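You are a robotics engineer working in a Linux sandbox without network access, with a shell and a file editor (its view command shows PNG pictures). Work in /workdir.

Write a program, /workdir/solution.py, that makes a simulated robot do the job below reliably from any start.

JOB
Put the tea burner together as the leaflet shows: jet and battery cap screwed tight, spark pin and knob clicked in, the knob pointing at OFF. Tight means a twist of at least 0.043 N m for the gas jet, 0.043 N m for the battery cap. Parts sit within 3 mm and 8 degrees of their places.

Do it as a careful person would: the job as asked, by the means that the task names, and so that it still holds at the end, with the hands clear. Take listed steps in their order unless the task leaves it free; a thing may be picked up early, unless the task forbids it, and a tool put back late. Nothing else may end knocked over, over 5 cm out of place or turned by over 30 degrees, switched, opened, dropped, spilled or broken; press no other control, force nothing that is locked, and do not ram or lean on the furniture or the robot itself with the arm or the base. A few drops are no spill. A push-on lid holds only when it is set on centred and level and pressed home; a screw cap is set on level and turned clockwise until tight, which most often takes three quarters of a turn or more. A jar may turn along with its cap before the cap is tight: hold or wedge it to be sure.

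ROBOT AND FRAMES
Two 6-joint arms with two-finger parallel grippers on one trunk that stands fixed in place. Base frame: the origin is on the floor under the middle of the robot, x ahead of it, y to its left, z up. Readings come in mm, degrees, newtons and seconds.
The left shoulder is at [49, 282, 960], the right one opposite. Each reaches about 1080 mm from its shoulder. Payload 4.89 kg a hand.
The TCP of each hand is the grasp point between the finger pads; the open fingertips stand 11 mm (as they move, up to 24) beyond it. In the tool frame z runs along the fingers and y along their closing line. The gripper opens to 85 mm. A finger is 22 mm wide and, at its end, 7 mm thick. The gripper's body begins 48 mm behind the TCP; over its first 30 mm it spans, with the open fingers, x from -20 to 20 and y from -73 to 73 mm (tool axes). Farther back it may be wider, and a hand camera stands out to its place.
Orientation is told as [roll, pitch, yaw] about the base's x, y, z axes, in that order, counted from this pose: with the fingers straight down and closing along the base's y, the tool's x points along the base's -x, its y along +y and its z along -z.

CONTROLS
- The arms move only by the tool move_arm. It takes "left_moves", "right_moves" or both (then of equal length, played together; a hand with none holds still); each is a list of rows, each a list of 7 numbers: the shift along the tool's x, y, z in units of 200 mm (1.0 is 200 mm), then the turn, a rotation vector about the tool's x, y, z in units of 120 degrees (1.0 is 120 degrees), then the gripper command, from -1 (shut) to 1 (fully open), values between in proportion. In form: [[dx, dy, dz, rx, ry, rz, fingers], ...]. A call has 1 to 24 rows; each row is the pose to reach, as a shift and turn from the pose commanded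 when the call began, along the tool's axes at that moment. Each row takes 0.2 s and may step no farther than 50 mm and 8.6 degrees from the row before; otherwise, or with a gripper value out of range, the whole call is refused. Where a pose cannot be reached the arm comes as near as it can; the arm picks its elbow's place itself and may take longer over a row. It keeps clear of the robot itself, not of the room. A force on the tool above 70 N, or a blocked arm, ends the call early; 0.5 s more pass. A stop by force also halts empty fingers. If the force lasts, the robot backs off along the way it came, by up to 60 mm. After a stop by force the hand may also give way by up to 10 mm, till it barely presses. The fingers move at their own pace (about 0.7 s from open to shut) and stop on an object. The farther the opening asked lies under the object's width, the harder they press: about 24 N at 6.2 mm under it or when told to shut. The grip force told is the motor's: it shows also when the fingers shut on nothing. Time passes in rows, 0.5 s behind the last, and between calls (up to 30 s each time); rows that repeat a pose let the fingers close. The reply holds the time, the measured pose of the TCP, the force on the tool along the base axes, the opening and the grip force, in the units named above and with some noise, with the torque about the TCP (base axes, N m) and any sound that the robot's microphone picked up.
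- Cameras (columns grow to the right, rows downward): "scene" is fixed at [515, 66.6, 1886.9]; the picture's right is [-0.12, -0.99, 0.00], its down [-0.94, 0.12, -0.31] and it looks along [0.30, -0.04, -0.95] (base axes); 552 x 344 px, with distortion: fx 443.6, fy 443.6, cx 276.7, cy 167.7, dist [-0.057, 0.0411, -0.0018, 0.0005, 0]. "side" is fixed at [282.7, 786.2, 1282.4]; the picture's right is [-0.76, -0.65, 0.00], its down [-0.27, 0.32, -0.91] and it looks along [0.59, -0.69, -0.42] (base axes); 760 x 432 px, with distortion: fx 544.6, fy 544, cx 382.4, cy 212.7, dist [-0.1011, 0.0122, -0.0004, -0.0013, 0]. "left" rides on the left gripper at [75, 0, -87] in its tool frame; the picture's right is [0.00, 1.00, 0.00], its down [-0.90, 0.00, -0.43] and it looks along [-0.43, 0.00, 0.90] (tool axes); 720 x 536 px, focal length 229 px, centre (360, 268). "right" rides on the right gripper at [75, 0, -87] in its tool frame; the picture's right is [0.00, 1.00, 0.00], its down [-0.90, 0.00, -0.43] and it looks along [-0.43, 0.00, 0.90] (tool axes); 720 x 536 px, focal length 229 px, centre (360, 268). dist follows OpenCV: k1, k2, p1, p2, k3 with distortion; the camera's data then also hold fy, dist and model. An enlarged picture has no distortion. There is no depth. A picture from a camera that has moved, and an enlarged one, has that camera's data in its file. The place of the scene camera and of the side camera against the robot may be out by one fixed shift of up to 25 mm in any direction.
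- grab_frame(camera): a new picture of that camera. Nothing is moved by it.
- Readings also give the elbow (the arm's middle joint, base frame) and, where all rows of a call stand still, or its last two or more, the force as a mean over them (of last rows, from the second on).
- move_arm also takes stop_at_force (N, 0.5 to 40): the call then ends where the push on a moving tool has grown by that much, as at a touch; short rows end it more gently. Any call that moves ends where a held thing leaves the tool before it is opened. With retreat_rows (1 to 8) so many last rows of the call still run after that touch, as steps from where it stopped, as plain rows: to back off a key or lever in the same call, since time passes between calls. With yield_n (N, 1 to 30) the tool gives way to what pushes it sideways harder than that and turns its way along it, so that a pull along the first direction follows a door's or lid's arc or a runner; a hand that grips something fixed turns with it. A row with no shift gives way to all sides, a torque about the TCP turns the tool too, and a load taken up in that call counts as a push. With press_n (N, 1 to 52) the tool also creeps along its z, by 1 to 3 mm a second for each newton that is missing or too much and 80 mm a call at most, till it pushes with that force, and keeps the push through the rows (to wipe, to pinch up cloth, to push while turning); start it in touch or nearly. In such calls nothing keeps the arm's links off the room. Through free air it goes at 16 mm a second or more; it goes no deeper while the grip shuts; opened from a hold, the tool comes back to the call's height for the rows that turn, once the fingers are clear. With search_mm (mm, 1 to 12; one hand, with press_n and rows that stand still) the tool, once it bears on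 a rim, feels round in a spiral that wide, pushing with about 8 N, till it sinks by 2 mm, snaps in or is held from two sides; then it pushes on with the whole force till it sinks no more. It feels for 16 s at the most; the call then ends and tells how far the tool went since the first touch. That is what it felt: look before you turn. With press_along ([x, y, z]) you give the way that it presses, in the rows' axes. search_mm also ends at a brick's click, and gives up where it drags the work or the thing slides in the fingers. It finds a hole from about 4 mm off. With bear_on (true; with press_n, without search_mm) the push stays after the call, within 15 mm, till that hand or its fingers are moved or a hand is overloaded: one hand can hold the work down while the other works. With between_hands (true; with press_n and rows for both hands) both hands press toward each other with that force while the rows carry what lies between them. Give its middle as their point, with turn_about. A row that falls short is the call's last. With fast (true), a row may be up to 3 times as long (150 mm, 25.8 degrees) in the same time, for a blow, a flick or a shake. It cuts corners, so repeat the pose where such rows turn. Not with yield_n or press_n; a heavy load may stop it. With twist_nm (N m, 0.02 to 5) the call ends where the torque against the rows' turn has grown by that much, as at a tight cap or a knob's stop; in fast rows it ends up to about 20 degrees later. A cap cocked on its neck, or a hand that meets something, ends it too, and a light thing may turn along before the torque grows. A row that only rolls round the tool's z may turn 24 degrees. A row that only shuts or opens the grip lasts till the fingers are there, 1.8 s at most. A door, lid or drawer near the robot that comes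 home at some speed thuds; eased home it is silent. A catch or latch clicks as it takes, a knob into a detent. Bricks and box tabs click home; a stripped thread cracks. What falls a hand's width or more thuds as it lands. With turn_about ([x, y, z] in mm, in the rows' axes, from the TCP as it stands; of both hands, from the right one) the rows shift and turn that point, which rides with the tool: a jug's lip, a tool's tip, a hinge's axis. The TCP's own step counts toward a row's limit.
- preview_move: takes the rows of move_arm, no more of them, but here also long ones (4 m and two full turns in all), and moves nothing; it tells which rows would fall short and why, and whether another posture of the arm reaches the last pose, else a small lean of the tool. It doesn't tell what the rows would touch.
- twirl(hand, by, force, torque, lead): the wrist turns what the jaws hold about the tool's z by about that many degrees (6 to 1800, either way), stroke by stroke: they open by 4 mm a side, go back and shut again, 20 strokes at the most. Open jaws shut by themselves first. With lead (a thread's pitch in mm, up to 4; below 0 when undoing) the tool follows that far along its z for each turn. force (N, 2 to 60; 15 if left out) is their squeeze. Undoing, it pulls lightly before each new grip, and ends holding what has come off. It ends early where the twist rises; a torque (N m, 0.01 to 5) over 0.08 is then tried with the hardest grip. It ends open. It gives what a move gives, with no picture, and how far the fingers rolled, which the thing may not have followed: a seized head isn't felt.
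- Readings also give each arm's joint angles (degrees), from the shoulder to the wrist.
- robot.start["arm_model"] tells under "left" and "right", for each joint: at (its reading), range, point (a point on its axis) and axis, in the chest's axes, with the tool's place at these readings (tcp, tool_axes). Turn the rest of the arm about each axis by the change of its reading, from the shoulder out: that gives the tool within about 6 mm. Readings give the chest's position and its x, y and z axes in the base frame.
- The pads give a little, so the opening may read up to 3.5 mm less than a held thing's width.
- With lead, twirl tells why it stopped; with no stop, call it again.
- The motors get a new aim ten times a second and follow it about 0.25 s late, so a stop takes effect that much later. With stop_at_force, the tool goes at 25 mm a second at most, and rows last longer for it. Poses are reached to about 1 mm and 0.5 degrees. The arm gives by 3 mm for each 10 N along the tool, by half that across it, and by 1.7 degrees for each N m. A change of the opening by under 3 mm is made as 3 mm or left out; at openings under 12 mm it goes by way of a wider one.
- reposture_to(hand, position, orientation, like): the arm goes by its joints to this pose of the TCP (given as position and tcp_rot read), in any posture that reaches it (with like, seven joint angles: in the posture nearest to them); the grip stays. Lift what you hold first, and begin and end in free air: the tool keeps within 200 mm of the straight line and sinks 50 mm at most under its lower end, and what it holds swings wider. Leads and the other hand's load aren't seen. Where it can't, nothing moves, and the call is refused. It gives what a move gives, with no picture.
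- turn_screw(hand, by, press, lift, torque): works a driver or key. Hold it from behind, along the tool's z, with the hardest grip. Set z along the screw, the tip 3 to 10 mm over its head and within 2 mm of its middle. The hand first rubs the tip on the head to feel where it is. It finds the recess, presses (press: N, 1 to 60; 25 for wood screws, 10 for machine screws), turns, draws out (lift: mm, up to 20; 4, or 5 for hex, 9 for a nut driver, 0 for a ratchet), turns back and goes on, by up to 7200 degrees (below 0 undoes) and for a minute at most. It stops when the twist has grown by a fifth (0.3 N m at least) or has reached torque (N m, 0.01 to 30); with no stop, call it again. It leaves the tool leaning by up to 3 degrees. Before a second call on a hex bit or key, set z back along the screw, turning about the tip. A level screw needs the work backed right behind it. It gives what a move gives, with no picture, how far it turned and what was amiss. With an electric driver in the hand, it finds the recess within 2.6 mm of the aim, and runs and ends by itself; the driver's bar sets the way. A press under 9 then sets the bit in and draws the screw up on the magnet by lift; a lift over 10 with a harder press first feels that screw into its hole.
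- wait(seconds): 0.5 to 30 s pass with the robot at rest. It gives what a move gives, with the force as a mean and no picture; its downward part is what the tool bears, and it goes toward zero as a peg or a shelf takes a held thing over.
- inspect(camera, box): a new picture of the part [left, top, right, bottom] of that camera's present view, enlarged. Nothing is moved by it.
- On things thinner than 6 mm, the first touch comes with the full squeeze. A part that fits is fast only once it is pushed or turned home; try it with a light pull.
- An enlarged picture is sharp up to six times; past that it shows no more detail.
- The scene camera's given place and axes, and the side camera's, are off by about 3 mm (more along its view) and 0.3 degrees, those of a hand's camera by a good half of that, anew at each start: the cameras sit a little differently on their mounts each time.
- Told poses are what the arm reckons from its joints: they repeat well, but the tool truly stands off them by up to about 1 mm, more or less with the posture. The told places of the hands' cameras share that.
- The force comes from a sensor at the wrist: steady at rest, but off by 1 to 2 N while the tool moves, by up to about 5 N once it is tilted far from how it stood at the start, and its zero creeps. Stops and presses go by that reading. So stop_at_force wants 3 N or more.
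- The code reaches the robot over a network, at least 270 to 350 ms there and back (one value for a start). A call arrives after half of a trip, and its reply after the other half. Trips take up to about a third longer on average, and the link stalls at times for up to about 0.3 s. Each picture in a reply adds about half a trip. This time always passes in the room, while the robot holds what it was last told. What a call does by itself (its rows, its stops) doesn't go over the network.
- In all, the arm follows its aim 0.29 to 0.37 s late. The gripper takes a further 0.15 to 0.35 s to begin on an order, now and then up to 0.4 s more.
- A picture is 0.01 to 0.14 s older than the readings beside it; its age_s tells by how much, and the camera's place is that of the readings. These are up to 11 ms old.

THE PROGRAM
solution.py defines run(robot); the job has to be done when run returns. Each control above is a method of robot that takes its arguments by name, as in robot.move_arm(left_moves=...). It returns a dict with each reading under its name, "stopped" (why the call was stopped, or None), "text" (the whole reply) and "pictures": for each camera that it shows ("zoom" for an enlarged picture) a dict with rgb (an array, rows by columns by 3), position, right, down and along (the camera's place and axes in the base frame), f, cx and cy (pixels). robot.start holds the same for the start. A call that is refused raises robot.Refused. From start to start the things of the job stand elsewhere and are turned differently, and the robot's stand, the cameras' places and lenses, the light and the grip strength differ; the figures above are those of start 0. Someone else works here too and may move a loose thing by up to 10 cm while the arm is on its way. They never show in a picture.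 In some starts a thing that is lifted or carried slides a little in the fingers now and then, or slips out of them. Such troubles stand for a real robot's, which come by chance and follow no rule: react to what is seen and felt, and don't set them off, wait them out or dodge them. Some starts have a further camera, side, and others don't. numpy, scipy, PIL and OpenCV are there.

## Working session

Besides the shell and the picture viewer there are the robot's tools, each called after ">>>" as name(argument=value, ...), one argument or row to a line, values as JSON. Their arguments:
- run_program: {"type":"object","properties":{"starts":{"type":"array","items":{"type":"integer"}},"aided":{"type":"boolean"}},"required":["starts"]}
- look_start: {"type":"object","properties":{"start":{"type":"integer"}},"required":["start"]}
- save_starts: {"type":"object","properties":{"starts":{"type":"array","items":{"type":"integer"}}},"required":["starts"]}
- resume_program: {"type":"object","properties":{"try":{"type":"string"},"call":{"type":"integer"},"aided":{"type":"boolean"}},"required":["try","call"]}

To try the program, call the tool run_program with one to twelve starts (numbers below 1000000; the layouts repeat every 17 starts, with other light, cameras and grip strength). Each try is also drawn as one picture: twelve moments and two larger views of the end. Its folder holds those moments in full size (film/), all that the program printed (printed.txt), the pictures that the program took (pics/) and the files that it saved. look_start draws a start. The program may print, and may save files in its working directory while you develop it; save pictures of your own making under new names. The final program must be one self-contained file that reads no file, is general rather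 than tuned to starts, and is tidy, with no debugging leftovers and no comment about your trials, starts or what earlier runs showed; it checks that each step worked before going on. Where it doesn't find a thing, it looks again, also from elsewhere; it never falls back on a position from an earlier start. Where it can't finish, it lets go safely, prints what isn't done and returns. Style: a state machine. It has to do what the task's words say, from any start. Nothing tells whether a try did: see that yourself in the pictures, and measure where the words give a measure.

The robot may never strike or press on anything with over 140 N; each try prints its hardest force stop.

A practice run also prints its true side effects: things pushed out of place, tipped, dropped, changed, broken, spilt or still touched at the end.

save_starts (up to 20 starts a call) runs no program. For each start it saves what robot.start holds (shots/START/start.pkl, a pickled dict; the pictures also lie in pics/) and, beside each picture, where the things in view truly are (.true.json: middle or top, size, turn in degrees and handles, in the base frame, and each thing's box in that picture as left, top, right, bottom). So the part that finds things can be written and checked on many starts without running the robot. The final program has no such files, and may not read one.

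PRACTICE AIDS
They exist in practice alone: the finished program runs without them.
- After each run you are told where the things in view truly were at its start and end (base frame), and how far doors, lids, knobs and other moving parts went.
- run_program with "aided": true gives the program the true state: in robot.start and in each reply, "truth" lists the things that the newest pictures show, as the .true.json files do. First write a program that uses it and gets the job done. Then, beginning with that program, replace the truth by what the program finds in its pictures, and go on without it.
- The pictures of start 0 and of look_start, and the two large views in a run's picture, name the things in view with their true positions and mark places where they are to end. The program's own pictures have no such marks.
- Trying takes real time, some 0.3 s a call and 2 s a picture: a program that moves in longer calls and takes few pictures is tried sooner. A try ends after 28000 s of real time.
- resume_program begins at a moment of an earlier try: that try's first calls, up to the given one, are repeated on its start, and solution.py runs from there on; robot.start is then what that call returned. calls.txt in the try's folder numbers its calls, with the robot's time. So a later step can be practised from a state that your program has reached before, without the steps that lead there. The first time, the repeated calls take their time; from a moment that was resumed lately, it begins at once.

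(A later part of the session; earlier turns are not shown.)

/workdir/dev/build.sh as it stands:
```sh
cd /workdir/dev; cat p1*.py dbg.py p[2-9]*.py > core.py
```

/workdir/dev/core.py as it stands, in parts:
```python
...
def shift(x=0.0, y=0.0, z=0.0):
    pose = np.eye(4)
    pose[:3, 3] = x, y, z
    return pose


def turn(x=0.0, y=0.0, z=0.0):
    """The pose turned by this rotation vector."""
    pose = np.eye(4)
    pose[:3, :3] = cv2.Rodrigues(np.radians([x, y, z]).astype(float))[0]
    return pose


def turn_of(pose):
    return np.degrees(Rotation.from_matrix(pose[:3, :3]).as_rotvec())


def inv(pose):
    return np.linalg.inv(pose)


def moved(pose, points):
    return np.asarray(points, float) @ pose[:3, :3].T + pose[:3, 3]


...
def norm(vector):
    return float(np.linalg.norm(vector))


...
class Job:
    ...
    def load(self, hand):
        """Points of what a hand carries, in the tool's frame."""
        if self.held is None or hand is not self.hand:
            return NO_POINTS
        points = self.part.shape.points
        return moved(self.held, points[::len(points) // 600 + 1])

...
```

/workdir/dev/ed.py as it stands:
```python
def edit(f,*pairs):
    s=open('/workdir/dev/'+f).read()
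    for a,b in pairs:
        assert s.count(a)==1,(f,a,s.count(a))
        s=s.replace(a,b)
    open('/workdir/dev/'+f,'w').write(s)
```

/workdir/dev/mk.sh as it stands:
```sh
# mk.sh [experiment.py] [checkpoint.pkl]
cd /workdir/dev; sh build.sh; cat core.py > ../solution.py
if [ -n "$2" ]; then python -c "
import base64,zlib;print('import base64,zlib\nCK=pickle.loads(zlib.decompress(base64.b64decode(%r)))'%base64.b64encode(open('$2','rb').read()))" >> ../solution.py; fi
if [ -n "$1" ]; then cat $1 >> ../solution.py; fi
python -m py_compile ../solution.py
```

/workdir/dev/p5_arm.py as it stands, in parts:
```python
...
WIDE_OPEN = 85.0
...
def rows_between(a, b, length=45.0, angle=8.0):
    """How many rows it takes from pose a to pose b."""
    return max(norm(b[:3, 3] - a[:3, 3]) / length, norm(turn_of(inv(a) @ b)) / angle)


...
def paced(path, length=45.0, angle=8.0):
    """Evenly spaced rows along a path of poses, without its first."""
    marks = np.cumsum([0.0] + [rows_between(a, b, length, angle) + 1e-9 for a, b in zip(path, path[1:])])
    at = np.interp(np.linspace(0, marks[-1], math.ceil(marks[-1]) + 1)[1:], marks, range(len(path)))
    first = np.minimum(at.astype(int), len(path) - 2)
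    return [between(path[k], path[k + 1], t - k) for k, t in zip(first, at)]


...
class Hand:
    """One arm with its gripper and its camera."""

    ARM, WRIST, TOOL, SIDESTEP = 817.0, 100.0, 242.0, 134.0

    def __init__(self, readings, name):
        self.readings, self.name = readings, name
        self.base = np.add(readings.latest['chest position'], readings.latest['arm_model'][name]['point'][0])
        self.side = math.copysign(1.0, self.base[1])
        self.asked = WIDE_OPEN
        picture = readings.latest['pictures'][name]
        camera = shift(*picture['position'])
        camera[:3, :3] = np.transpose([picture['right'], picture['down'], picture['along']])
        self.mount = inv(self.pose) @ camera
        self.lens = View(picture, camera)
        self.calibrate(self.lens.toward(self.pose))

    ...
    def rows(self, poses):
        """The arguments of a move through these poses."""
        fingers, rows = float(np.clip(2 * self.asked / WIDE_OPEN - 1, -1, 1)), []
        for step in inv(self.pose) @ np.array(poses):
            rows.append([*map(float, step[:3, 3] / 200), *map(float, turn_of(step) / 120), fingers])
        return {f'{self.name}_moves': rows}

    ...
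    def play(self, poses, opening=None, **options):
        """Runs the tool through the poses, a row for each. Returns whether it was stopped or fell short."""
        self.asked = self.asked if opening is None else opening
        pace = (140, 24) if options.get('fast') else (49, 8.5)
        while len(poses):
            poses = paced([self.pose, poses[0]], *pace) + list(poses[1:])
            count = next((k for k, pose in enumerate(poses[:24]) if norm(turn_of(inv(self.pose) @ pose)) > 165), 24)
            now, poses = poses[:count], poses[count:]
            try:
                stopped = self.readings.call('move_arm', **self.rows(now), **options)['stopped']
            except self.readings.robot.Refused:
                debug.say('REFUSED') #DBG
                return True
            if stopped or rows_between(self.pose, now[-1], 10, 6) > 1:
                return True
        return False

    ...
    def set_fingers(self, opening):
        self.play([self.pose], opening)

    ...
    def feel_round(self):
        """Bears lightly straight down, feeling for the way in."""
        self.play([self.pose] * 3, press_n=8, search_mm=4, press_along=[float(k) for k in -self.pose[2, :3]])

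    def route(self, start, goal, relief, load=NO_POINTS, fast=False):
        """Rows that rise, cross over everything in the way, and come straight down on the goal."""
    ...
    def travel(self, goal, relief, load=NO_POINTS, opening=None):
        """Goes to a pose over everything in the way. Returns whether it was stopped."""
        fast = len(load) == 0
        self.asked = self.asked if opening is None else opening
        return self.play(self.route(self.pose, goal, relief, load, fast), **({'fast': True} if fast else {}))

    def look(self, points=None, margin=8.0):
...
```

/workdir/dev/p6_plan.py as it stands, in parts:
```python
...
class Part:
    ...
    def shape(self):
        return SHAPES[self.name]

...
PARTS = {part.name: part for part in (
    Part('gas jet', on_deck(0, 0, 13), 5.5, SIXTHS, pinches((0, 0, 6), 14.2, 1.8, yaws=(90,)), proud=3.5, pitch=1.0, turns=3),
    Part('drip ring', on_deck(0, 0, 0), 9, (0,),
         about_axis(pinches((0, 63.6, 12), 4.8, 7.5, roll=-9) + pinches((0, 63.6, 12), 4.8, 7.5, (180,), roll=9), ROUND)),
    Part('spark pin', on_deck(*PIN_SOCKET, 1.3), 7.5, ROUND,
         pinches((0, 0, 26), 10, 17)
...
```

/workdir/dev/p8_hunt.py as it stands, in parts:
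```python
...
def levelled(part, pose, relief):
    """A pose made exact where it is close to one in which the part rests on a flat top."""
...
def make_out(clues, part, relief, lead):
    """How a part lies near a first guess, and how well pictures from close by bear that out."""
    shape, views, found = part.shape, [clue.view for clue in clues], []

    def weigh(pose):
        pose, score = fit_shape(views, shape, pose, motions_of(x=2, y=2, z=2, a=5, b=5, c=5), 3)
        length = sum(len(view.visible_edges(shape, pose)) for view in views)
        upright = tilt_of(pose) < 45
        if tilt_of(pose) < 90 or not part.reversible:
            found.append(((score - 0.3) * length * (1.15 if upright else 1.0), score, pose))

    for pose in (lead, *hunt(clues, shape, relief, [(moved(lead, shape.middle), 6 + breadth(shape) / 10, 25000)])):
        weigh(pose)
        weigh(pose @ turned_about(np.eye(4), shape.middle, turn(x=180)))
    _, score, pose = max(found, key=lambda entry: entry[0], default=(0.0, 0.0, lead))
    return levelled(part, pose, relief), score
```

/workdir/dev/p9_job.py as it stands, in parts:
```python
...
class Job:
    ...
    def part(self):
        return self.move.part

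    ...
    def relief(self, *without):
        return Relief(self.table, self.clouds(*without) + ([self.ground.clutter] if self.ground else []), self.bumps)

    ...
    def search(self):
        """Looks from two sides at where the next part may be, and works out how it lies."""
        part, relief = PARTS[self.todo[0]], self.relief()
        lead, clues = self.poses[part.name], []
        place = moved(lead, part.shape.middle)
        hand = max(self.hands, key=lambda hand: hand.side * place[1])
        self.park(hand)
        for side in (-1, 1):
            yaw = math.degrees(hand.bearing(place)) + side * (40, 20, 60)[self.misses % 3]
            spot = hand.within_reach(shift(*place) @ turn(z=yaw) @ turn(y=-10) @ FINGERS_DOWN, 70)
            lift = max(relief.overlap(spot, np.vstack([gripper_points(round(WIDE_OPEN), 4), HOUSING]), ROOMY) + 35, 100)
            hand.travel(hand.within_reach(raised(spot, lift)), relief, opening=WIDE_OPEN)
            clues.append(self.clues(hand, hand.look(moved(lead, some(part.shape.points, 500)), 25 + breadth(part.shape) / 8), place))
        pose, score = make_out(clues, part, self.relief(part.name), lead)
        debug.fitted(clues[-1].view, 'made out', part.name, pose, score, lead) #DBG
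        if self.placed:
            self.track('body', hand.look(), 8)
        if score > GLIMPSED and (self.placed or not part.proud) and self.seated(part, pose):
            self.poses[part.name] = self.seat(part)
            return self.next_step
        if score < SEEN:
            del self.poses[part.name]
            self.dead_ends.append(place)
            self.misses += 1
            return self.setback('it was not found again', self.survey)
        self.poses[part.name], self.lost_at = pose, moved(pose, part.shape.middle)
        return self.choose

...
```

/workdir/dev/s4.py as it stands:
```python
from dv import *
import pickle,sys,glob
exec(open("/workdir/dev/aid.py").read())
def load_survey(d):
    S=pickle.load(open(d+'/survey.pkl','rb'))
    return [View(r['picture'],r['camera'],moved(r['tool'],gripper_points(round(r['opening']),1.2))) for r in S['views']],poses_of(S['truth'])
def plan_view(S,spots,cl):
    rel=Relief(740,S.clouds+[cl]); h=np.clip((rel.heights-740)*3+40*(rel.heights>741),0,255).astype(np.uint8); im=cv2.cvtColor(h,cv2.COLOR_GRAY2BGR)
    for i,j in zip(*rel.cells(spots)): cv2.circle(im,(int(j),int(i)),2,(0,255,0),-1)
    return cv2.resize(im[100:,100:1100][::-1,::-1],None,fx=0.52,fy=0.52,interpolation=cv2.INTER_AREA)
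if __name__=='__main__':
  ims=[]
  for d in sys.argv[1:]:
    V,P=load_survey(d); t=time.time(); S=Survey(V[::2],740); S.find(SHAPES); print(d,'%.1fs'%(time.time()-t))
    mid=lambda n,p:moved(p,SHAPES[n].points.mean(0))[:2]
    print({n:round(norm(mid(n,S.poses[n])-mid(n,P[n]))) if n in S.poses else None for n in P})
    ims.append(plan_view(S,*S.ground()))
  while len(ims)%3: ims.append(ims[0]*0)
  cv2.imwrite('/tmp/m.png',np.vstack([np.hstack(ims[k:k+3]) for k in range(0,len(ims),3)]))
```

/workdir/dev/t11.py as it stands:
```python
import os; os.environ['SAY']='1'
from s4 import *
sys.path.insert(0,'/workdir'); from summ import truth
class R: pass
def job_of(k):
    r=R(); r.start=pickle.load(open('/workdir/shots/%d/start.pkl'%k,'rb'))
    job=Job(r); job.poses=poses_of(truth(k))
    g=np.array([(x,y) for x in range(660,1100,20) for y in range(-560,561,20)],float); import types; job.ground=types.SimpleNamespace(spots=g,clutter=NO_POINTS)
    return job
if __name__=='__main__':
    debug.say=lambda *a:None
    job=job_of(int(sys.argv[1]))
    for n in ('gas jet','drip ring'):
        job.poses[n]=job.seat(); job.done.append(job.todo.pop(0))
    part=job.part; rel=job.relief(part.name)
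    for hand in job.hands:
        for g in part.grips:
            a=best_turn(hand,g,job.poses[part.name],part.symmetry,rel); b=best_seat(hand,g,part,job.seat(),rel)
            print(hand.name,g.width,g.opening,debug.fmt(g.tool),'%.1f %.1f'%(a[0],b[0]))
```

```bash
cd /workdir/dev; grep -h -o "stopped in row [0-9]* ([a-z ]*): .*" ../runs/030*/log.txt | sed 's/stopped in row [0-9]* ([a-z ]*): //; s/[0-9.]\+/N/g' | sort | uniq -c; cat > u6.py <<'E'
from t11 import *
import glob
for run in sorted(glob.glob('../runs/0[23]*_start*')):
    fs=sorted(glob.glob(run+'/view_*.pkl'))
    if not fs: continue
    T=pickle.load(open(fs[-1],'rb'))['truth']
    if 'tea pan trivet' not in T or T['tea pan trivet']['centre'][2]<860: continue
    b=T['tea burner body']; B=shift(*b['centre'][:2],740)@turn(z=b['yaw']+90)@shift(21.7)
    print(run[8:],*[str(moved(inv(B@p.seat),T[{'trivet':'tea pan trivet'}.get(n,n)]['centre'])[:2].round(1)) for n,p in PARTS.items() if n in('gas jet','drip ring','burner cup','flame ring','burner cap','pan support','trivet')])
E
python u6.py
```

```text
      7 it sank and bears again, or is held from two sides; the commanded pose is now the measured one
     74 the force on the tool changed by as much as was asked; the commanded pose now lies on the row's line, as far along as the tool got
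      4 the held thing left the tool; the commanded pose is now the measured one
     20 the torque grew by the amount asked; the commanded pose is now the measured one
021_start20 [0.3 0. ] [1.3 0. ] [0.3 0. ] [1.3 0. ] [0.3 0. ] [0.3 1. ] [1.3 1. ]
021_start22 [0.3 0. ] [0.3 1. ] [0.3 0. ] [0.3 0. ] [0.3 0. ] [1.3 0. ] [2.3 0. ]
022_start42 [ 0.3 -0.5] [-0.7 -0.5] [ 0.3 -0.5] [ 0.3 -0.5] [ 0.3 -0.5] [ 0.3 -0.5] [ 1.3 -0.6]
022_start44 [ 0.4 -0.8] [0.3 0.2] [ 1.4 -0.8] [ 0.4 -0.8] [ 1.4 -1.8] [1.3 0.2] [1.3 0.2]
023_start28 [ 1.3 -0.2] [ 0.3 -0.2] [1.4 0.8] [2.4 0.7] [2.4 0.7] [ 2.3 -0.3] [ 2.3 -0.3]
023_start29 [1.3 0.6] [ 0.4 -0.5] [1.3 0.6] [1.2 1.6] [1.3 0.6] [1.3 0.6] [1.3 0.6]
023_start30 [1.3 0.2] [ 0.4 -0.8] [ 0.4 -0.8] [ 1.4 -0.8] [ 0.4 -0.8] [0.3 0.2] [ 1.4 -0.8]
023_start32 [ 1.3 -0.4] [ 0.3 -0.4] [ 0.3 -0.4] [ 0.3 -0.4] [ 1.3 -0.4] [ 1.3 -0.4] [ 2.3 -0.4]
023_start33 [1.4 0.4] [ 0.3 -0.5] [1.4 0.4] [ 1.3 -0.6] [ 1.3 -0.6] [ 1.3 -0.6] [ 1.3 -0.6]
023_start35 [ 0.4 -0.8] [0.3 0.2] [ 1.4 -0.8] [ 1.4 -1.8] [ 1.4 -1.8] [ 0.4 -0.8] [ 1.4 -1.8]
023_start43 [ 0.5 -0.7] [ 0.5 -0.7] [1.4 0.4] [2.4 0.5] [1.4 0.4] [0.4 0.3] [1.3 1.4]
023_start48 [ 0.3 -0.4] [ 0.3 -0.4] [ 0.3 -0.4] [-0.7 -0.4] [0.3 0.6] [ 0.3 -0.4] [ 1.3 -1.4]
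024_start38 [ 1.3 -0.2] [ 0.3 -0.2] [ 1.3 -0.2] [ 1.3 -0.2] [ 1.3 -0.2] [ 0.4 -1.2] [ 0.4 -1.2]
024_start46 [1.3 0.6] [ 1.4 -0.4] [ 1.4 -0.4] [ 1.4 -0.4] [ 1.4 -0.4] [ 1.4 -0.4] [ 2.4 -0.3]
026_start46 [1.3 0.6] [ 1.4 -0.4] [ 1.4 -0.4] [ 1.4 -0.4] [ 1.4 -0.4] [ 1.4 -0.4] [ 2.4 -0.3]
028_start53 [1.3 0. ] [ 0.3 -1. ] [1.3 0. ] [1.3 0. ] [ 1.3 -1. ] [ 1.3 -1. ] [ 2.3 -1. ]
028_start57 [ 0.4 -0.1] [ 0.5 -1.1] [1.4 0. ] [1.4 0. ] [2.4 0.1] [ 1.5 -1. ] [ 1.5 -1. ]
028_start63 [1.3 0.6] [ 1.4 -0.4] [1.3 0.6] [1.3 0.6] [0.3 0.5] [1.3 0.6] [1.2 1.6]
029_start59 [ 0.3 -0.5] [-0.7 -0.5] [ 0.3 -0.5] [ 0.3 -0.5] [-0.7 -0.5] [0.4 0.5] [ 0.3 -0.5]
029_start62 [0.3 0.2] [0.3 0.2] [1.3 0.2] [1.3 0.2] [1.3 0.2] [0.3 0.2] [-0.6  1.3]
029_start65 [0.3 0.6] [-0.7  0.6] [0.3 0.6] [0.3 0.6] [0.3 1.6] [1.3 1.6] [1.3 0.6]
030_start22 [1.3 1. ] [0.3 0. ] [1.3 1. ] [1.3 1. ] [1.3 0. ] [1.3 0. ] [1.3 0. ]
030_start31 [ 0.3 -0.4] [-0.7 -0.4] [ 0.3 -0.4] [ 1.3 -0.4] [ 1.3 -1.4] [ 1.3 -0.4] [ 1.3 -0.4]
030_start39 [1.3 0. ] [0.3 1. ] [1.3 0. ] [2.3 0. ] [ 1.3 -1. ] [2.3 0. ] [3.3 0. ]
030_start65 [ 1.3 -0.4] [ 0.3 -1.4] [ 1.3 -0.4] [ 1.3 -0.4] [1.3 0.6] [ 0.3 -0.4] [ 1.3 -0.4]
```

```bash
cd /workdir/dev; python - <<'E'
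from ed import edit
edit('p5_arm.py',
("""        self.asked = WIDE_OPEN
        picture""","""        self.aim, self.asked = self.pose, WIDE_OPEN
        picture"""),
("for step in inv(self.pose) @ np.array(poses):","for step in inv(self.aim) @ np.array(poses):"),
("""            poses = paced([self.pose, poses[0]], *pace) + list(poses[1:])
            count = next((k for k, pose in enumerate(poses[:24]) if norm(turn_of(inv(self.pose) @ pose)) > 165), 24)""",
"""            poses = paced([self.aim, poses[0]], *pace) + list(poses[1:])
            count = next((k for k, pose in enumerate(poses[:24]) if norm(turn_of(inv(self.aim) @ pose)) > 165), 24)"""),
("""            if stopped or rows_between(self.pose, now[-1], 10, 6) > 1:
                return True""","""            astray = rows_between(self.pose, now[-1], 10, 6)
            self.aim = self.pose if stopped or astray > 0.5 or 'press_n' in options else now[-1]
            if stopped or astray > 1:
                return True"""),
("self.play([self.pose], opening)","self.play([self.aim], opening)"),
("self.play([self.pose] * 3, press_n","self.play([self.aim] * 3, press_n"),
("""        return self.play(self.route(self.pose, goal, relief, load, fast), **({'fast': True} if fast else {}))
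""","""        stopped = self.play(self.route(self.pose, goal, relief, load, fast), **({'fast': True} if fast else {}))
        self.aim = self.pose
        return stopped
"""),
('''    """One arm with its gripper and its camera."""''','''    """One arm with its gripper and its camera; `aim` and `asked` are the pose and the opening last commanded."""'''))
edit('p8_hunt.py',("    return levelled(part, pose, relief), score","    return pose, score"))
edit('p9_job.py',("""        self.poses[part.name], self.lost_at = pose, moved(pose, part.shape.middle)
""","""        self.poses[part.name] = levelled(part, pose, self.relief(part.name))
        self.lost_at = moved(pose, part.shape.middle)
"""))
E
sed -n 76,100p dbg.py; grep -n "make_out" *.py | grep -v "^core\|^final\|^p[89]"; cat x9.py; cat resume.py mr.sh
```

```text
        job.readings=Readings(robot); job.readings.latest={**ck['latest'],**robot.start}; job.hands=[]
        for d in ck['hands']:
            h=Hand.__new__(Hand); h.__dict__.update(d); h.readings=job.readings; h.lens=types.SimpleNamespace(**dict(zip(('width','height','focal'),d['lens']))); job.hands.append(h)
        m=ck['move']; job.move=m and Move(**dict(m,hand=job.hands[m['hand']],grip=Grip(**m['grip']),part=PARTS.get(m['part'],BLOCK)))
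        return job,getattr(job,ck['state'])
debug=Debug()

t18.py:13:    p,s=make_out([Clues(v,c,G,known,moved(lead,S.middle)) for v in r['V'][2:]],PARTS[name],rel,lead)

_carry=Job.carry; _dropped=set(); _rng=[]
DROP=0.55
def carry(job):
    if not _rng: _rng.append(np.random.default_rng(int(job.readings.robot.start['left_position'][0]*10+job.readings.robot.start['right_position'][0]*1000)))
    rng=_rng[0]; hand,move,name=job.hand,job.move,job.part.name
    if name in _dropped: return _carry(job)
    _dropped.add(name)
    if rng.random()>DROP: return _carry(job)
    goal=hand.within_reach(raised(move.target,job.part.entry+12 if move.final else 15)@inv(job.held),2)
    rows=hand.route(hand.pose,goal,job.relief(),job.load(hand))[:22]; k=min(int(rng.integers(3,7)),len(rows)-2)
    args=hand.rows(rows[:k+2])
    for r in args[hand.name+'_moves'][k-1:]: r[6]=min(1,2*(move.grip.width+30)/85-1)
    job.readings.call('move_arm',**args); hand.set_fingers(min(85,move.grip.width+30)); hand.set_fingers(SHUT)
    debug.say('DROPPED',name,'row',k,'of',len(rows),hand.pose@job.held)
    if job.holding(): return _carry(job)
    return job.setback('DROP',job.let_go)
Job.carry=carry
def run(robot):
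    job,state=debug.restore(robot,CK)
    while state:
        debug.entered(job,state); state=state()
# mr.sh STEPS run:call ...   (resume build holding several checkpoints)
cd /workdir/dev; sh build.sh; cat core.py > ../solution.py; steps=$1; shift
python - $steps "$@" >> ../solution.py <<'P'
import sys,base64
L=[base64.b64encode(open('/workdir/runs/%s/ck_%03d.pkl'%(a.split(':')[0],int(a.split(':')[1])),'rb').read()) for a in sys.argv[2:]]
print('import base64,zlib\nCKS=[pickle.loads(zlib.decompress(base64.b64decode(b))) for b in %r]'%L)
print('''
def run(robot):
    key=lambda c:sum(norm(np.subtract(c['latest'][h+'_position'],robot.start[h+'_position'])) for h in('left','right'))
    job,state=debug.restore(robot,min(CKS,key=key)); n=len(job.done)+%s
    while state and len(job.done)<n:
        debug.entered(job,state); state=state()
    print('done',job.done[-1:],debug.sb)
'''%sys.argv[1])
P
python -m py_compile ../solution.py
```

```bash
cd /workdir/dev; python - <<'E'
from ed import edit
edit('dbg.py',("job.hands.append(h)\n","job.hands.append(h); h.__dict__.setdefault('aim',h.pose)\n"))
E
sh mk.sh
```

```text
(no output)
```

>>> run_program(
  starts=[22,49,50,51],
  aided=true,
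)

```text
start 22: the program ran to its end; ended at 523 s after 259 calls; force stops 0; side effects: none; picture: runs/031_start22/film.png
truly, at the start (base frame, mm): tea burner body middle [888.0, -100.0, 785.0], turned -90.0 degrees; drip ring middle [978.0, -436.0, 748.0], turned -10.0 degrees; burner cup middle [813.0, -498.0, 756.0], turned 117.0 degrees; flame ring middle [942.0, -288.0, 748.0], turned -65.0 degrees; burner cap middle [832.0, -367.0, 746.0], turned 9.0 degrees; pan support middle [1102.0, 149.0, 772.0], turned -127.0 degrees; tea pan trivet middle [851.0, 278.0, 750.0], turned -9.0 degrees; knob collar middle [721.0, -483.0, 744.0], turned 131.0 degrees; battery middle [693.0, -7.0, 765.0], turned -22.0 degrees; gas jet middle [701.0, -249.0, 746.0], turned 133.0 degrees; spark pin middle [780.0, 66.0, 745.0], turned -101.0 degrees; gas knob middle [945.0, 87.0, 753.0], turned 78.0 degrees; battery cap middle [900.0, 152.0, 752.0], turned 69.0 degrees; parts block middle [751.0, 95.0, 751.0], turned -71.0 degrees
truly, at the end (base frame, mm): tea burner body middle [887.0, -100.0, 785.0], turned -90.0 degrees; drip ring middle [909.0, -100.0, 818.0], turned -90.0 degrees; burner cup middle [910.0, -100.0, 830.0], turned 147.0 degrees; flame ring middle [910.0, -99.0, 848.0], turned -96.0 degrees; burner cap middle [910.0, -99.0, 856.0], turned 25.0 degrees; pan support middle [910.0, -100.0, 842.0], turned -180.0 degrees; tea pan trivet middle [911.0, -100.0, 877.0], turned 0.0 degrees; knob collar middle [776.0, -160.0, 814.0], turned 161.0 degrees; battery middle [776.0, -35.0, 807.0], turned -37.0 degrees; gas jet middle [910.0, -100.0, 829.0], turned -150.0 degrees; spark pin middle [946.0, -100.0, 831.0], turned 178.0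 degrees; gas knob middle [777.0, -160.0, 832.0], turned -90.0 degrees; battery cap middle [777.0, -35.0, 826.0], turned -142.0 degrees
The tea burner is put together.
VERDICT ok setbacks 74 pin: no grip on is fr

start 49: the program ran to its end; ended at 553 s after 243 calls; force stops 0; side effects: none; picture: runs/031_start49/film.png
truly, at the start (base frame, mm): tea burner body middle [874.0, -88.0, 785.0], turned -89.0 degrees; drip ring middle [913.0, -513.0, 748.0], turned -180.0 degrees; burner cup middle [859.0, -379.0, 756.0], turned -6.0 degrees; flame ring middle [673.0, -367.0, 748.0], turned 42.0 degrees; burner cap middle [782.0, -334.0, 746.0], turned -8.0 degrees; pan support middle [953.0, 329.0, 772.0], turned -129.0 degrees; tea pan trivet middle [760.0, 247.0, 750.0], turned -83.0 degrees; knob collar middle [782.0, -408.0, 744.0], turned 81.0 degrees; battery middle [692.0, 146.0, 765.0], turned -4.0 degrees; gas jet middle [669.0, -160.0, 746.0], turned 66.0 degrees; spark pin middle [828.0, 90.0, 745.0], turned 123.0 degrees; gas knob middle [1019.0, 100.0, 753.0], turned -169.0 degrees; battery cap middle [898.0, 145.0, 752.0], turned -14.0 degrees; parts block middle [725.0, 80.0, 751.0], turned -90.0 degrees
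truly, at the end (base frame, mm): tea burner body middle [873.0, -88.0, 785.0], turned -89.0 degrees; drip ring middle [895.0, -88.0, 818.0], turned -89.0 degrees; burner cup middle [896.0, -88.0, 830.0], turned 10.0 degrees; flame ring middle [896.0, -87.0, 848.0], turned 72.0 degrees; burner cap middle [896.0, -88.0, 856.0], turned 8.0 degrees; pan support middle [895.0, -88.0, 842.0], turned -179.0 degrees; tea pan trivet middle [894.0, -88.0, 877.0], turned -89.0 degrees; knob collar middle [763.0, -150.0, 814.0], turned 112.0 degrees; battery middle [762.0, -24.0, 807.0], turned -29.0 degrees; gas jet middle [896.0, -88.0, 829.0], turned -164.0 degrees; spark pin middle [932.0, -87.0, 831.0], turned 107.0 degrees; gas knob middle [764.0, -150.0, 832.0], turned -89.0 degrees; battery cap middle [762.0, -25.0, 826.0], turned 137.0 degrees
The tea burner is put together.
VERDICT ok setbacks 45 ring: not where had be / 189 battery: slipped out of t

start 50: the program ran to its end; ended at 585 s after 263 calls; force stops 0; side effects: none; picture: runs/031_start50/film.png
truly, at the start (base frame, mm): tea burner body middle [875.0, -45.0, 785.0], turned -86.0 degrees; drip ring middle [947.0, -401.0, 748.0], turned -68.0 degrees; burner cup middle [1026.0, -248.0, 756.0], turned 170.0 degrees; flame ring middle [907.0, -233.0, 748.0], turned 30.0 degrees; burner cap middle [813.0, -261.0, 746.0], turned 165.0 degrees; pan support middle [1058.0, 340.0, 772.0], turned 13.0 degrees; tea pan trivet middle [820.0, 403.0, 750.0], turned 129.0 degrees; knob collar middle [823.0, -538.0, 744.0], turned -55.0 degrees; battery middle [685.0, 244.0, 765.0], turned -179.0 degrees; gas jet middle [739.0, -197.0, 746.0], turned 174.0 degrees; spark pin middle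 [788.0, 184.0, 745.0], turned 109.0 degrees; gas knob middle [966.0, 190.0, 753.0], turned -50.0 degrees; battery cap middle [926.0, 122.0, 752.0], turned 127.0 degrees; parts block middle [775.0, 130.0, 751.0], turned -90.0 degrees
truly, at the end (base frame, mm): tea burner body middle [874.0, -45.0, 785.0], turned -86.0 degrees; drip ring middle [896.0, -44.0, 818.0], turned -86.0 degrees; burner cup middle [897.0, -44.0, 830.0], turned 174.0 degrees; flame ring middle [897.0, -44.0, 848.0], turned 18.0 degrees; burner cap middle [897.0, -44.0, 856.0], turned -176.0 degrees; pan support middle [897.0, -44.0, 842.0], turned 4.0 degrees; tea pan trivet middle [898.0, -44.0, 877.0], turned 94.0 degrees; knob collar middle [767.0, -112.0, 814.0], turned -21.0 degrees; battery middle [760.0, 12.0, 807.0], turned 155.0 degrees; gas jet middle [897.0, -44.0, 829.0], turned 169.0 degrees; spark pin middle [933.0, -41.0, 830.0], turned 180.0 degrees; gas knob middle [768.0, -112.0, 832.0], turned -87.0 degrees; battery cap middle [760.0, 13.0, 826.0], turned -33.0 degrees
The tea burner is put together.
VERDICT ok setbacks 13 jet: the fingers did  / 81 ring: slipped out of t

start 51: the program ran to its end; ended at 574 s after 259 calls; force stops 0; side effects: none; picture: runs/031_start51/film.png
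truly, at the start (base frame, mm): tea burner body middle [888.0, 50.0, 785.0], turned -90.0 degrees; drip ring middle [853.0, -374.0, 748.0], turned -171.0 degrees; burner cup middle [955.0, -142.0, 756.0], turned 79.0 degrees; flame ring middle [819.0, -124.0, 748.0], turned 178.0 degrees; burner cap middle [850.0, -230.0, 746.0], turned -155.0 degrees; pan support middle [1040.0, 400.0, 772.0], turned 1.0 degrees; tea pan trivet middle [858.0, 390.0, 750.0], turned -70.0 degrees; knob collar middle [706.0, -282.0, 744.0], turned 166.0 degrees; battery middle [700.0, 120.0, 765.0], turned 123.0 degrees; gas jet middle [763.0, -181.0, 746.0], turned -120.0 degrees; spark pin middle [754.0, 219.0, 745.0], turned 161.0 degrees; gas knob middle [900.0, 252.0, 753.0], turned -8.0 degrees; battery cap middle [845.0, 197.0, 752.0], turned 84.0 degrees; parts block middle [743.0, 254.0, 751.0], turned -101.0 degrees
truly, at the end (base frame, mm): tea burner body middle [887.0, 50.0, 785.0], turned -90.0 degrees; drip ring middle [909.0, 50.0, 818.0], turned -89.0 degrees; burner cup middle [910.0, 51.0, 830.0], turned 94.0 degrees; flame ring middle [910.0, 50.0, 848.0], turned 148.0 degrees; burner cap middle [911.0, 50.0, 856.0], turned -125.0 degrees; pan support middle [911.0, 51.0, 842.0], turned 0.0 degrees; tea pan trivet middle [912.0, 51.0, 877.0], turned -90.0 degrees; knob collar middle [776.0, -10.0, 814.0], turned -179.0 degrees; battery middle [777.0, 115.0, 807.0], turned 123.0 degrees; gas jet middle [910.0, 50.0, 829.0], turned -61.0 degrees; spark pin middle [946.0, 50.0, 830.0], turned 92.0 degrees; gas knob middle [777.0, -10.0, 832.0], turned -90.0 degrees; battery cap middle [777.0, 115.0, 826.0], turned -51.0 degrees
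The tea burner is put together.
VERDICT ['trivet [ 3.3  1.  -0.5] yaw 0 tilt 0'] setbacks 76 pin: no grip on is fr / 162 trivet: slipped out of t
```

```bash
cd /workdir/dev; python lg.py 031_start22 17 40 -v | cut -c1-130 | grep ">" | head -24; python lg.py 031_start50 8 26 -v | cut -c1-210;  python lg.py 031_start51 148 190 -v | cut -c1-210 | grep -v "^[0-9]* [a-z ]* \[0"
```

```text
17 > r 1  [909.4 -103.1 859.9] [-0.2 -6.3 59.9] F [0.1 -0.1 0.2] T [0.01 0.03 0.01] w 14.10 27.50
18 > r 12 {stop_at_force: 5} [909.3 -102.5 852.4] [-0.1 -6.3 59.9] F [0.0 0.8 0.8] T [-0.06 0.01 0.02] w 14.10 27.90 stopped in ro
19 > r 16 {twist_nm: 0.1} [909.4 -100.0 852.2] [-0.2 -6.5 -59.9] F [2.2 -2.1 2.0] T [0.02 -0.1 0.01] w 14.10 27.50
20 > r 1  [909.3 -99.5 851.6] [-0.2 -6.5 -59.9] F [0.3 -0.3 0.1] T [0.05 0.01 -0.01] w 30.40 0.00
21 > r 9 {fast: True} [908.8 -102.2 851.1] [-0.1 -6.2 60.2] F [0.0 0.3 0.7] T [-0.05 0.0 0.01] w 30.40 0.10
22 > r 1  [909.3 -102.4 851.2] [-0.2 -6.2 60.2] F [2.0 -0.8 0.8] T [-0.03 -0.06 0.0] w 14.10 28.00
23 > r 16 {twist_nm: 0.1} [909.3 -100.2 850.7] [-0.2 -6.6 -60.0] F [-1.1 -3.8 -0.3] T [-0.02 0.01 0.0] w 14.10 28.30
24 > r 1  [909.2 -99.3 851.4] [-0.2 -6.7 -59.5] F [0.3 -0.1 -0.7] T [0.01 0.02 -0.01] w 30.40 0.20
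25 > r 9 {fast: True} [909.1 -102.3 851.3] [-0.1 -6.2 60.1] F [0.0 0.3 0.7] T [-0.04 0.0 -0.01] w 30.40 0.10
26 > r 1  [909.4 -102.5 851.4] [-0.1 -6.3 60.0] F [1.3 -0.1 0.8] T [-0.06 -0.02 -0.02] w 14.10 27.20
27 > r 16 {twist_nm: 0.1} [909.4 -100.1 850.9] [-0.2 -6.7 -60.1] F [-0.8 -3.9 0.0] T [0.07 -0.01 0.0] w 14.10 27.30
28 > r 1  [909.4 -99.0 850.7] [0.0 -6.3 -59.7] F [0.0 -0.3 0.0] T [0.04 -0.01 0.01] w 30.40 0.00
29 > r 9 {fast: True} [908.9 -102.6 850.8] [-0.2 -6.3 59.9] F [-0.2 0.0 0.3] T [0.01 -0.03 -0.01] w 30.40 0.00
30 > r 1  [909.0 -102.7 850.9] [-0.2 -6.3 59.8] F [0.2 -0.1 0.5] T [-0.01 -0.06 -0.01] w 14.10 27.90
31 > r 16 {twist_nm: 0.1} [909.3 -100.0 850.3] [-0.3 -6.5 -59.9] F [0.3 -3.1 0.1] T [-0.09 0.06 0.01] w 14.10 28.10
32 > r 1  [909.2 -99.1 850.6] [-0.2 -6.5 -60.0] F [-0.1 0.0 0.1] T [0.01 -0.02 -0.01] w 30.40 0.10
33 > r 9 {fast: True} [908.8 -102.6 850.7] [0.0 -6.3 60.2] F [0.0 0.4 0.2] T [-0.05 0.0 0.0] w 30.40 0.00
34 > r 1  [909.1 -102.8 850.7] [-0.1 -6.3 60.1] F [2.1 -0.5 0.3] T [-0.05 0.01 0.01] w 14.10 28.10
35 > r 16 {twist_nm: 0.1} [909.4 -99.9 850.4] [-0.3 -6.6 -59.8] F [-2.0 -4.2 0.2] T [0.1 -0.06 0.01] w 14.10 27.50
36 > r 1  [909.3 -99.5 850.5] [-0.3 -6.6 -59.8] F [0.4 -0.6 -0.1] T [0.09 0.05 -0.01] w 30.40 0.20
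37 > r 9 {fast: True} [909.3 -102.5 850.2] [-0.3 -6.3 60.4] F [-0.5 0.6 0.2] T [-0.08 -0.06 -0.01] w 30.40 0.10
38 > r 1  [909.2 -102.4 850.1] [-0.2 -6.3 60.3] F [-0.7 0.5 0.5] T [-0.05 -0.03 -0.01] w 14.10 27.50
39 > r 17 {twist_nm: 0.1} [909.3 -100.4 849.8] [0.0 -6.8 -59.8] F [3.8 -2.5 0.1] T [0.08 -0.1 0.01] w 14.10 27.40
40 > r 1  [908.5 -99.2 849.7] [-0.4 -6.5 -59.8] F [0.5 -0.5 -0.2] T [0.07 0.06 -0.01] w 30.40 0.00
8 > r 1  [740.2 -360.1 803.4] [-0.1 0.1 0.0] F [-0.2 0.5 -0.5] T [-0.06 -0.03 0.0] w 0.00 19.30
9 preview every row is in reach
9 PLAN gas jet 9.00 right final w 14.20 30.20 pick [739.9 -200.4 767.7 y -98.5 t 168.0] spare 235 roll -78 place [898.9 -48.1 850.7 y -101.6 t 168.0] spare 28 roll -65
10 > r 7 {fast: True} [739.7 -201.3 847.3] [-0.1 -11.9 81.6] F [-0.7 -0.7 -1.0] T [0.14 -0.1 -0.02] w 30.10 0.10
11 SEEN gas jet [738.1 -196.5 739.5 y 53.5 t 0.0] 0.89 moved [-2.4 0.1 0.0] turn [0.0 0.0 2.0]
12 > r 2 {stop_at_force: 8} [737.9 -199.9 767.3] [-0.1 -12.5 83.6] F [-0.5 -0.2 -0.7] T [0.05 -0.08 0.0] w 30.10 0.00
13 > r 1  [737.9 -200.0 767.4] [-0.1 -12.5 83.6] F [-0.5 -0.1 -0.3] T [0.03 -0.07 0.0] w 0.00 19.90
13 SETBACK gas jet the fingers did not close on it -> let_go
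14 > r 1  [737.9 -200.0 767.4] [-0.1 -12.5 83.6] F [-0.6 -0.1 -0.4] T [0.03 -0.08 0.0] w 30.10 0.20
15 > r 2  [737.9 -199.9 812.0] [-0.1 -12.5 83.6] F [-0.8 -0.4 -1.4] T [0.1 -0.12 -0.03] w 30.10 0.00
16 > r 9 {fast: True} [780.7 -252.0 1164.5] [0.3 -9.9 0.0] F [-0.6 -0.3 -0.1] T [0.05 -0.1 0.01] w 84.70 0.10
17 > l 9 {fast: True} [779.9 249.1 1163.0] [0.3 -9.8 -0.2] F [0.1 -0.5 0.9] T [0.05 0.01 0.02] w 85.00 0.00
19 body [0.36 0.31 0.1 0.06]
19 pan support [0.3 0.3]
19 drip ring [0.54 0.47]
19 trivet [0.22 0.19]
19 block [0.41 0.3 0.09]
19 burner cup [0.39 0.36]
19 flame ring [0.73 0.57]
19 burner cap [0.52 0.45 0.1 0.09]
19 knob collar [0.67 0.54]
19 gas knob [0.48 0.33 0.13]
19 battery cap [0.53 0.38]
19 gas jet [0.55 0.21 0.0]
19 battery [0.17 0.15]
19 spark pin [0.6 0.43 0.15 0.11 0.01]
19 trivet [0.22 0.19]
19 battery [0.17 0.15]
19 SURVEY body [900.0 -45.0] pan support [1060.0 340.0] drip ring [948.0 -403.0] block [779.0 129.0] burner cup [1027.0 -251.0] flame ring [908.0 -235.0] burner cap [814.0 -262.0] knob collar [823.0 -539.0] gas
19 LEAD gas jet [806.9 -209.5 751.9 y -140.5 t 165.7]
20 > l 9 {fast: True} [419.9 598.9 997.5] [-0.1 0.0 30.1] F [-0.1 -0.9 0.9] T [0.11 0.01 0.01] w 85.00 0.00
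21 > r 6 {fast: True} [807.6 -208.5 857.2] [0.1 -10.1 -34.2] F [0.3 0.1 0.1] T [-0.02 0.03 -0.02] w 84.70 0.00
23 > r 7 {fast: True} [808.8 -208.9 857.8] [-0.1 -10.1 45.7] F [-0.1 -0.5 -0.2] T [0.06 -0.03 0.01] w 84.70 0.10
24 MADE OUT gas jet [805.6 -209.1 741.5 y -19.2 t 2.5] 0.69 moved [-1.2 0.4 -10.4] turn [28.9 -165.8 -3.1]
25 preview every row is in reach
25 PLAN gas jet 9.70 right final w 14.20 30.20 pick [804.4 -211.9 768.2 y -109.2 t 162.0] spare 195 roll -69 place [899.1 -47.2 851.2 y -101.6 t 162.0] spare 42 roll -66
26 > r 5 {fast: True} [803.9 -212.5 806.8] [0.1 -17.9 70.9] F [-0.7 -0.8 -0.7] T [0.14 -0.11 -0.01] w 30.40 0.00
148 > l 1  [994.9 360.3 818.0] [0.3 -11.8 -44.1] F [-0.5 -0.3 1.1] T [-0.23 0.23 0.01] w 46.80 42.40
149 > l 15  [864.5 10.5 903.2] [0.0 -11.9 -44.8] F [-0.4 0.3 -2.8] T [-0.14 0.05 0.04] w 46.80 42.30
150 HELD pan support [909.9 49.5 825.6 y 90.0 t 0.6] 0.50 moved [-0.0 -0.7 0.7] turn [-0.1 -0.7 -0.2]
151 WIDE body [909.3 50.1 740.4 y 0.1 t 0.0] 0.59 moved [-0.2 -0.4 0.7] turn [0.0 0.0 0.2]
151 MATE body [909.7 50.1 740.1 y 0.1 t 0.0] 0.66 moved [0.4 0.0 0.4] turn [0.0 0.0 -0.0]
152 > l 1  [865.1 11.4 899.0] [0.0 -11.9 -44.8] F [-0.2 -0.1 -2.7] T [-0.08 0.1 0.04] w 46.80 42.20
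153 > l 12 {stop_at_force: 5} [866.1 11.2 888.3] [0.2 -11.6 -44.8] F [-0.2 -0.3 -2.1] T [-0.02 0.06 0.04] w 46.80 42.40 stopped in row 10 : touchs line as far along as the tool got
153 LOWERED True height 0.66 off [1.7 0.6]
154 > l 1  [866.1 11.3 888.4] [0.2 -11.6 -44.9] F [-0.1 0.0 -0.3] T [-0.02 -0.01 0.01] w 61.60 0.10
155 > l 2  [865.9 11.4 933.5] [0.2 -11.6 -44.8] F [-0.3 -0.5 -0.5] T [0.07 -0.05 0.03] w 61.60 0.10
156 CHECK pan support [911.2 50.8 810.5 y 89.8 t 0.5] 0.50 moved [1.5 0.6 0.3] turn [0.4 -0.3 -0.3]
157 preview every row is in reach
157 PLAN trivet 0.60 left final w 4.60 20.60 pick [827.3 379.8 775.3 y -160.4 t 174.0] spare 181 roll -12 place [878.6 50.1 902.8 y -179.9 t 174.0] spare 31 roll -16
158 > l 7 {fast: True} [826.1 380.1 803.9] [-0.2 -5.6 19.7] F [-0.1 -1.6 -0.3] T [0.2 -0.01 0.03] w 20.90 0.10
159 SEEN trivet [858.2 390.3 739.7 y 19.8 t 0.0] 0.47 moved [1.7 0.0 0.0] turn [0.0 0.0 0.2]
160 > l 1 {stop_at_force: 8} [829.5 379.0 775.3] [0.2 -5.9 19.5] F [0.0 -0.6 -0.6] T [0.08 -0.01 0.02] w 20.90 0.00
161 > l 1  [829.5 379.0 775.3] [0.2 -5.9 19.5] F [-0.5 -1.1 -0.4] T [0.11 -0.06 0.03] w 4.70 40.40
162 > l 14  [856.5 197.7 910.2] [0.2 -5.9 8.7] F [-0.7 -0.5 0.3] T [0.08 -0.09 0.0] w 0.00 34.50 stopped in row 8 : the held thing left the tool; the commanded pose is now the measured one
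162 SETBACK trivet it slipped out of the fingers -> let_go
163 > l 1  [856.5 197.9 910.2] [0.1 -5.9 8.8] F [-0.3 -1.0 0.1] T [0.14 -0.04 0.01] w 20.90 0.10
164 > l 2  [856.6 197.9 954.4] [0.1 -5.9 8.8] F [0.2 -0.4 -0.9] T [0.06 0.01 0.0] w 20.90 0.00
165 > l 5 {fast: True} [780.2 250.7 1165.3] [-0.1 -9.9 0.1] F [-0.7 -0.4 0.1] T [0.07 -0.1 0.01] w 85.30 0.00
166 > r 9 {fast: True} [780.2 -248.9 1163.6] [-0.2 -9.8 0.0] F [0.3 0.1 -0.2] T [-0.04 0.0 -0.01] w 85.30 0.10
168 SURVEY body [911.0 50.0] gas jet [910.0 50.0] drip ring [910.0 50.0] spark pin [946.0 50.0] burner cup [910.0 50.0] flame ring [910.0 50.0] burner cap [910.0 50.0] pan support [910.0 50.0] knob collar [707.
168 LEAD trivet [784.8 277.5 758.0 y 32.7 t 4.7]
169 > r 9 {fast: True} [420.5 -600.2 998.7] [0.2 0.1 -29.9] F [-0.6 0.8 -0.4] T [-0.11 -0.07 0.0] w 85.30 0.20
170 > l 6 {fast: True} [785.5 276.8 867.3] [0.1 -10.3 -40.7] F [0.6 0.1 0.1] T [-0.01 0.08 0.01] w 85.30 0.10
172 > l 7 {fast: True} [786.3 277.6 868.7] [0.2 -10.1 39.2] F [-0.3 -1.5 -0.2] T [0.21 -0.05 0.02] w 85.30 0.10
173 MADE OUT trivet [783.3 278.1 752.2 y -146.0 t 12.9] 0.45 moved [-1.4 0.6 -5.7] turn [-26.6 7.0 -177.2]
174 preview every row is in reach
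174 PLAN trivet 1.10 left final w 4.60 20.60 pick [763.9 257.8 792.2 y -147.9 t 170.2] spare 182 roll -37 place [876.4 50.0 903.5 y -179.9 t 168.0] spare 57 roll -16
175 > l 2 {fast: True} [763.2 257.8 823.0] [9.3 -3.0 32.0] F [0.6 -1.4 -0.2] T [0.2 0.07 -0.01] w 20.90 0.00
176 SEEN trivet [783.2 278.2 751.7 y -145.9 t 12.9] 0.51 moved [-0.1 0.2 0.0] turn [0.0 -0.0 0.1]
176 NEIGHBOUR block [744.2 290.2 739.7 y -11.2 t 0.0] 0.76 moved [0.1 -0.0 0.0] turn [0.0 0.0 -0.1]
177 > l 1 {stop_at_force: 8} [763.8 257.8 792.7] [9.3 -3.0 32.0] F [0.8 -1.4 -0.4] T [0.19 0.1 0.02] w 20.90 0.10
178 > l 1  [763.8 257.8 792.7] [9.3 -3.0 32.0] F [0.5 -1.5 -0.4] T [0.21 0.07 0.01] w 4.70 40.80
179 > l 12  [877.1 49.5 923.3] [0.1 -11.7 0.0] F [-0.4 -0.3 -1.2] T [0.03 -0.03 0.0] w 4.70 40.80
180 HELD trivet [909.8 49.6 885.2 y 179.9 t 2.7] 0.50 moved [-0.6 0.0 -1.1] turn [-0.2 2.4 -0.1]
181 WIDE body [910.1 49.9 740.5 y -0.0 t 0.0] 0.61 moved [0.4 -0.2 0.8] turn [0.0 0.0 -0.1]
181 MATE pan support [911.4 50.2 810.7 y 90.2 t 0.0] 0.57 moved [1.2 0.3 0.5] turn [0.0 0.0 0.2]
182 > l 1  [877.2 50.8 917.3] [0.0 -14.7 0.1] F [-0.8 0.1 -1.3] T [-0.01 -0.08 0.01] w 4.70 41.10
183 > l 14 {stop_at_force: 5} [876.9 50.4 903.0] [0.0 -14.6 0.1] F [-0.1 -0.4 1.1] T [0.06 0.05 0.03] w 4.70 40.40 stopped in row 12 : touchs line as far along as the tool got
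183 LOWERED True height -0.54 off [0.1 0.3]
184 > l 1  [876.9 50.4 903.0] [0.0 -14.7 0.1] F [-0.1 -0.5 0.2] T [0.09 -0.01 0.04] w 20.90 0.00
185 > l 2  [876.7 50.4 947.7] [0.0 -14.6 0.1] F [-0.5 -0.4 -0.2] T [0.06 -0.07 0.01] w 20.90 0.00
186 CHECK trivet [911.6 50.5 867.6 y 179.8 t 1.1] 0.61 moved [0.2 0.3 0.4] turn [0.2 -1.1 -0.2]
187 > l 12 {fast: True} [418.6 598.8 1000.7] [0.2 0.1 29.9] F [-0.1 -1.6 -0.7] T [0.22 -0.03 -0.02] w 85.30 0.00
188 preview every row is in reach
188 PLAN knob collar 0.00 right final w 48 64 pick [707.3 -281.4 762.9 y 180.0 t 180.0] spare 266 roll 0 place [777.1 -10.1 832.9 y -165.0 t 180.0] spare 92 roll 5
189 > r 8 {fast: True} [706.9 -280.8 792.2] [0.0 0.1 0.3] F [-0.2 0.6 -0.6] T [-0.1 -0.06 0.0] w 64.40 0.00
190 SEEN knob collar [706.6 -281.1 739.7 y 0.0 t 0.0] 0.65 moved [-0.7 0.3 0.0] turn [0.0 0.0 0.0]
```

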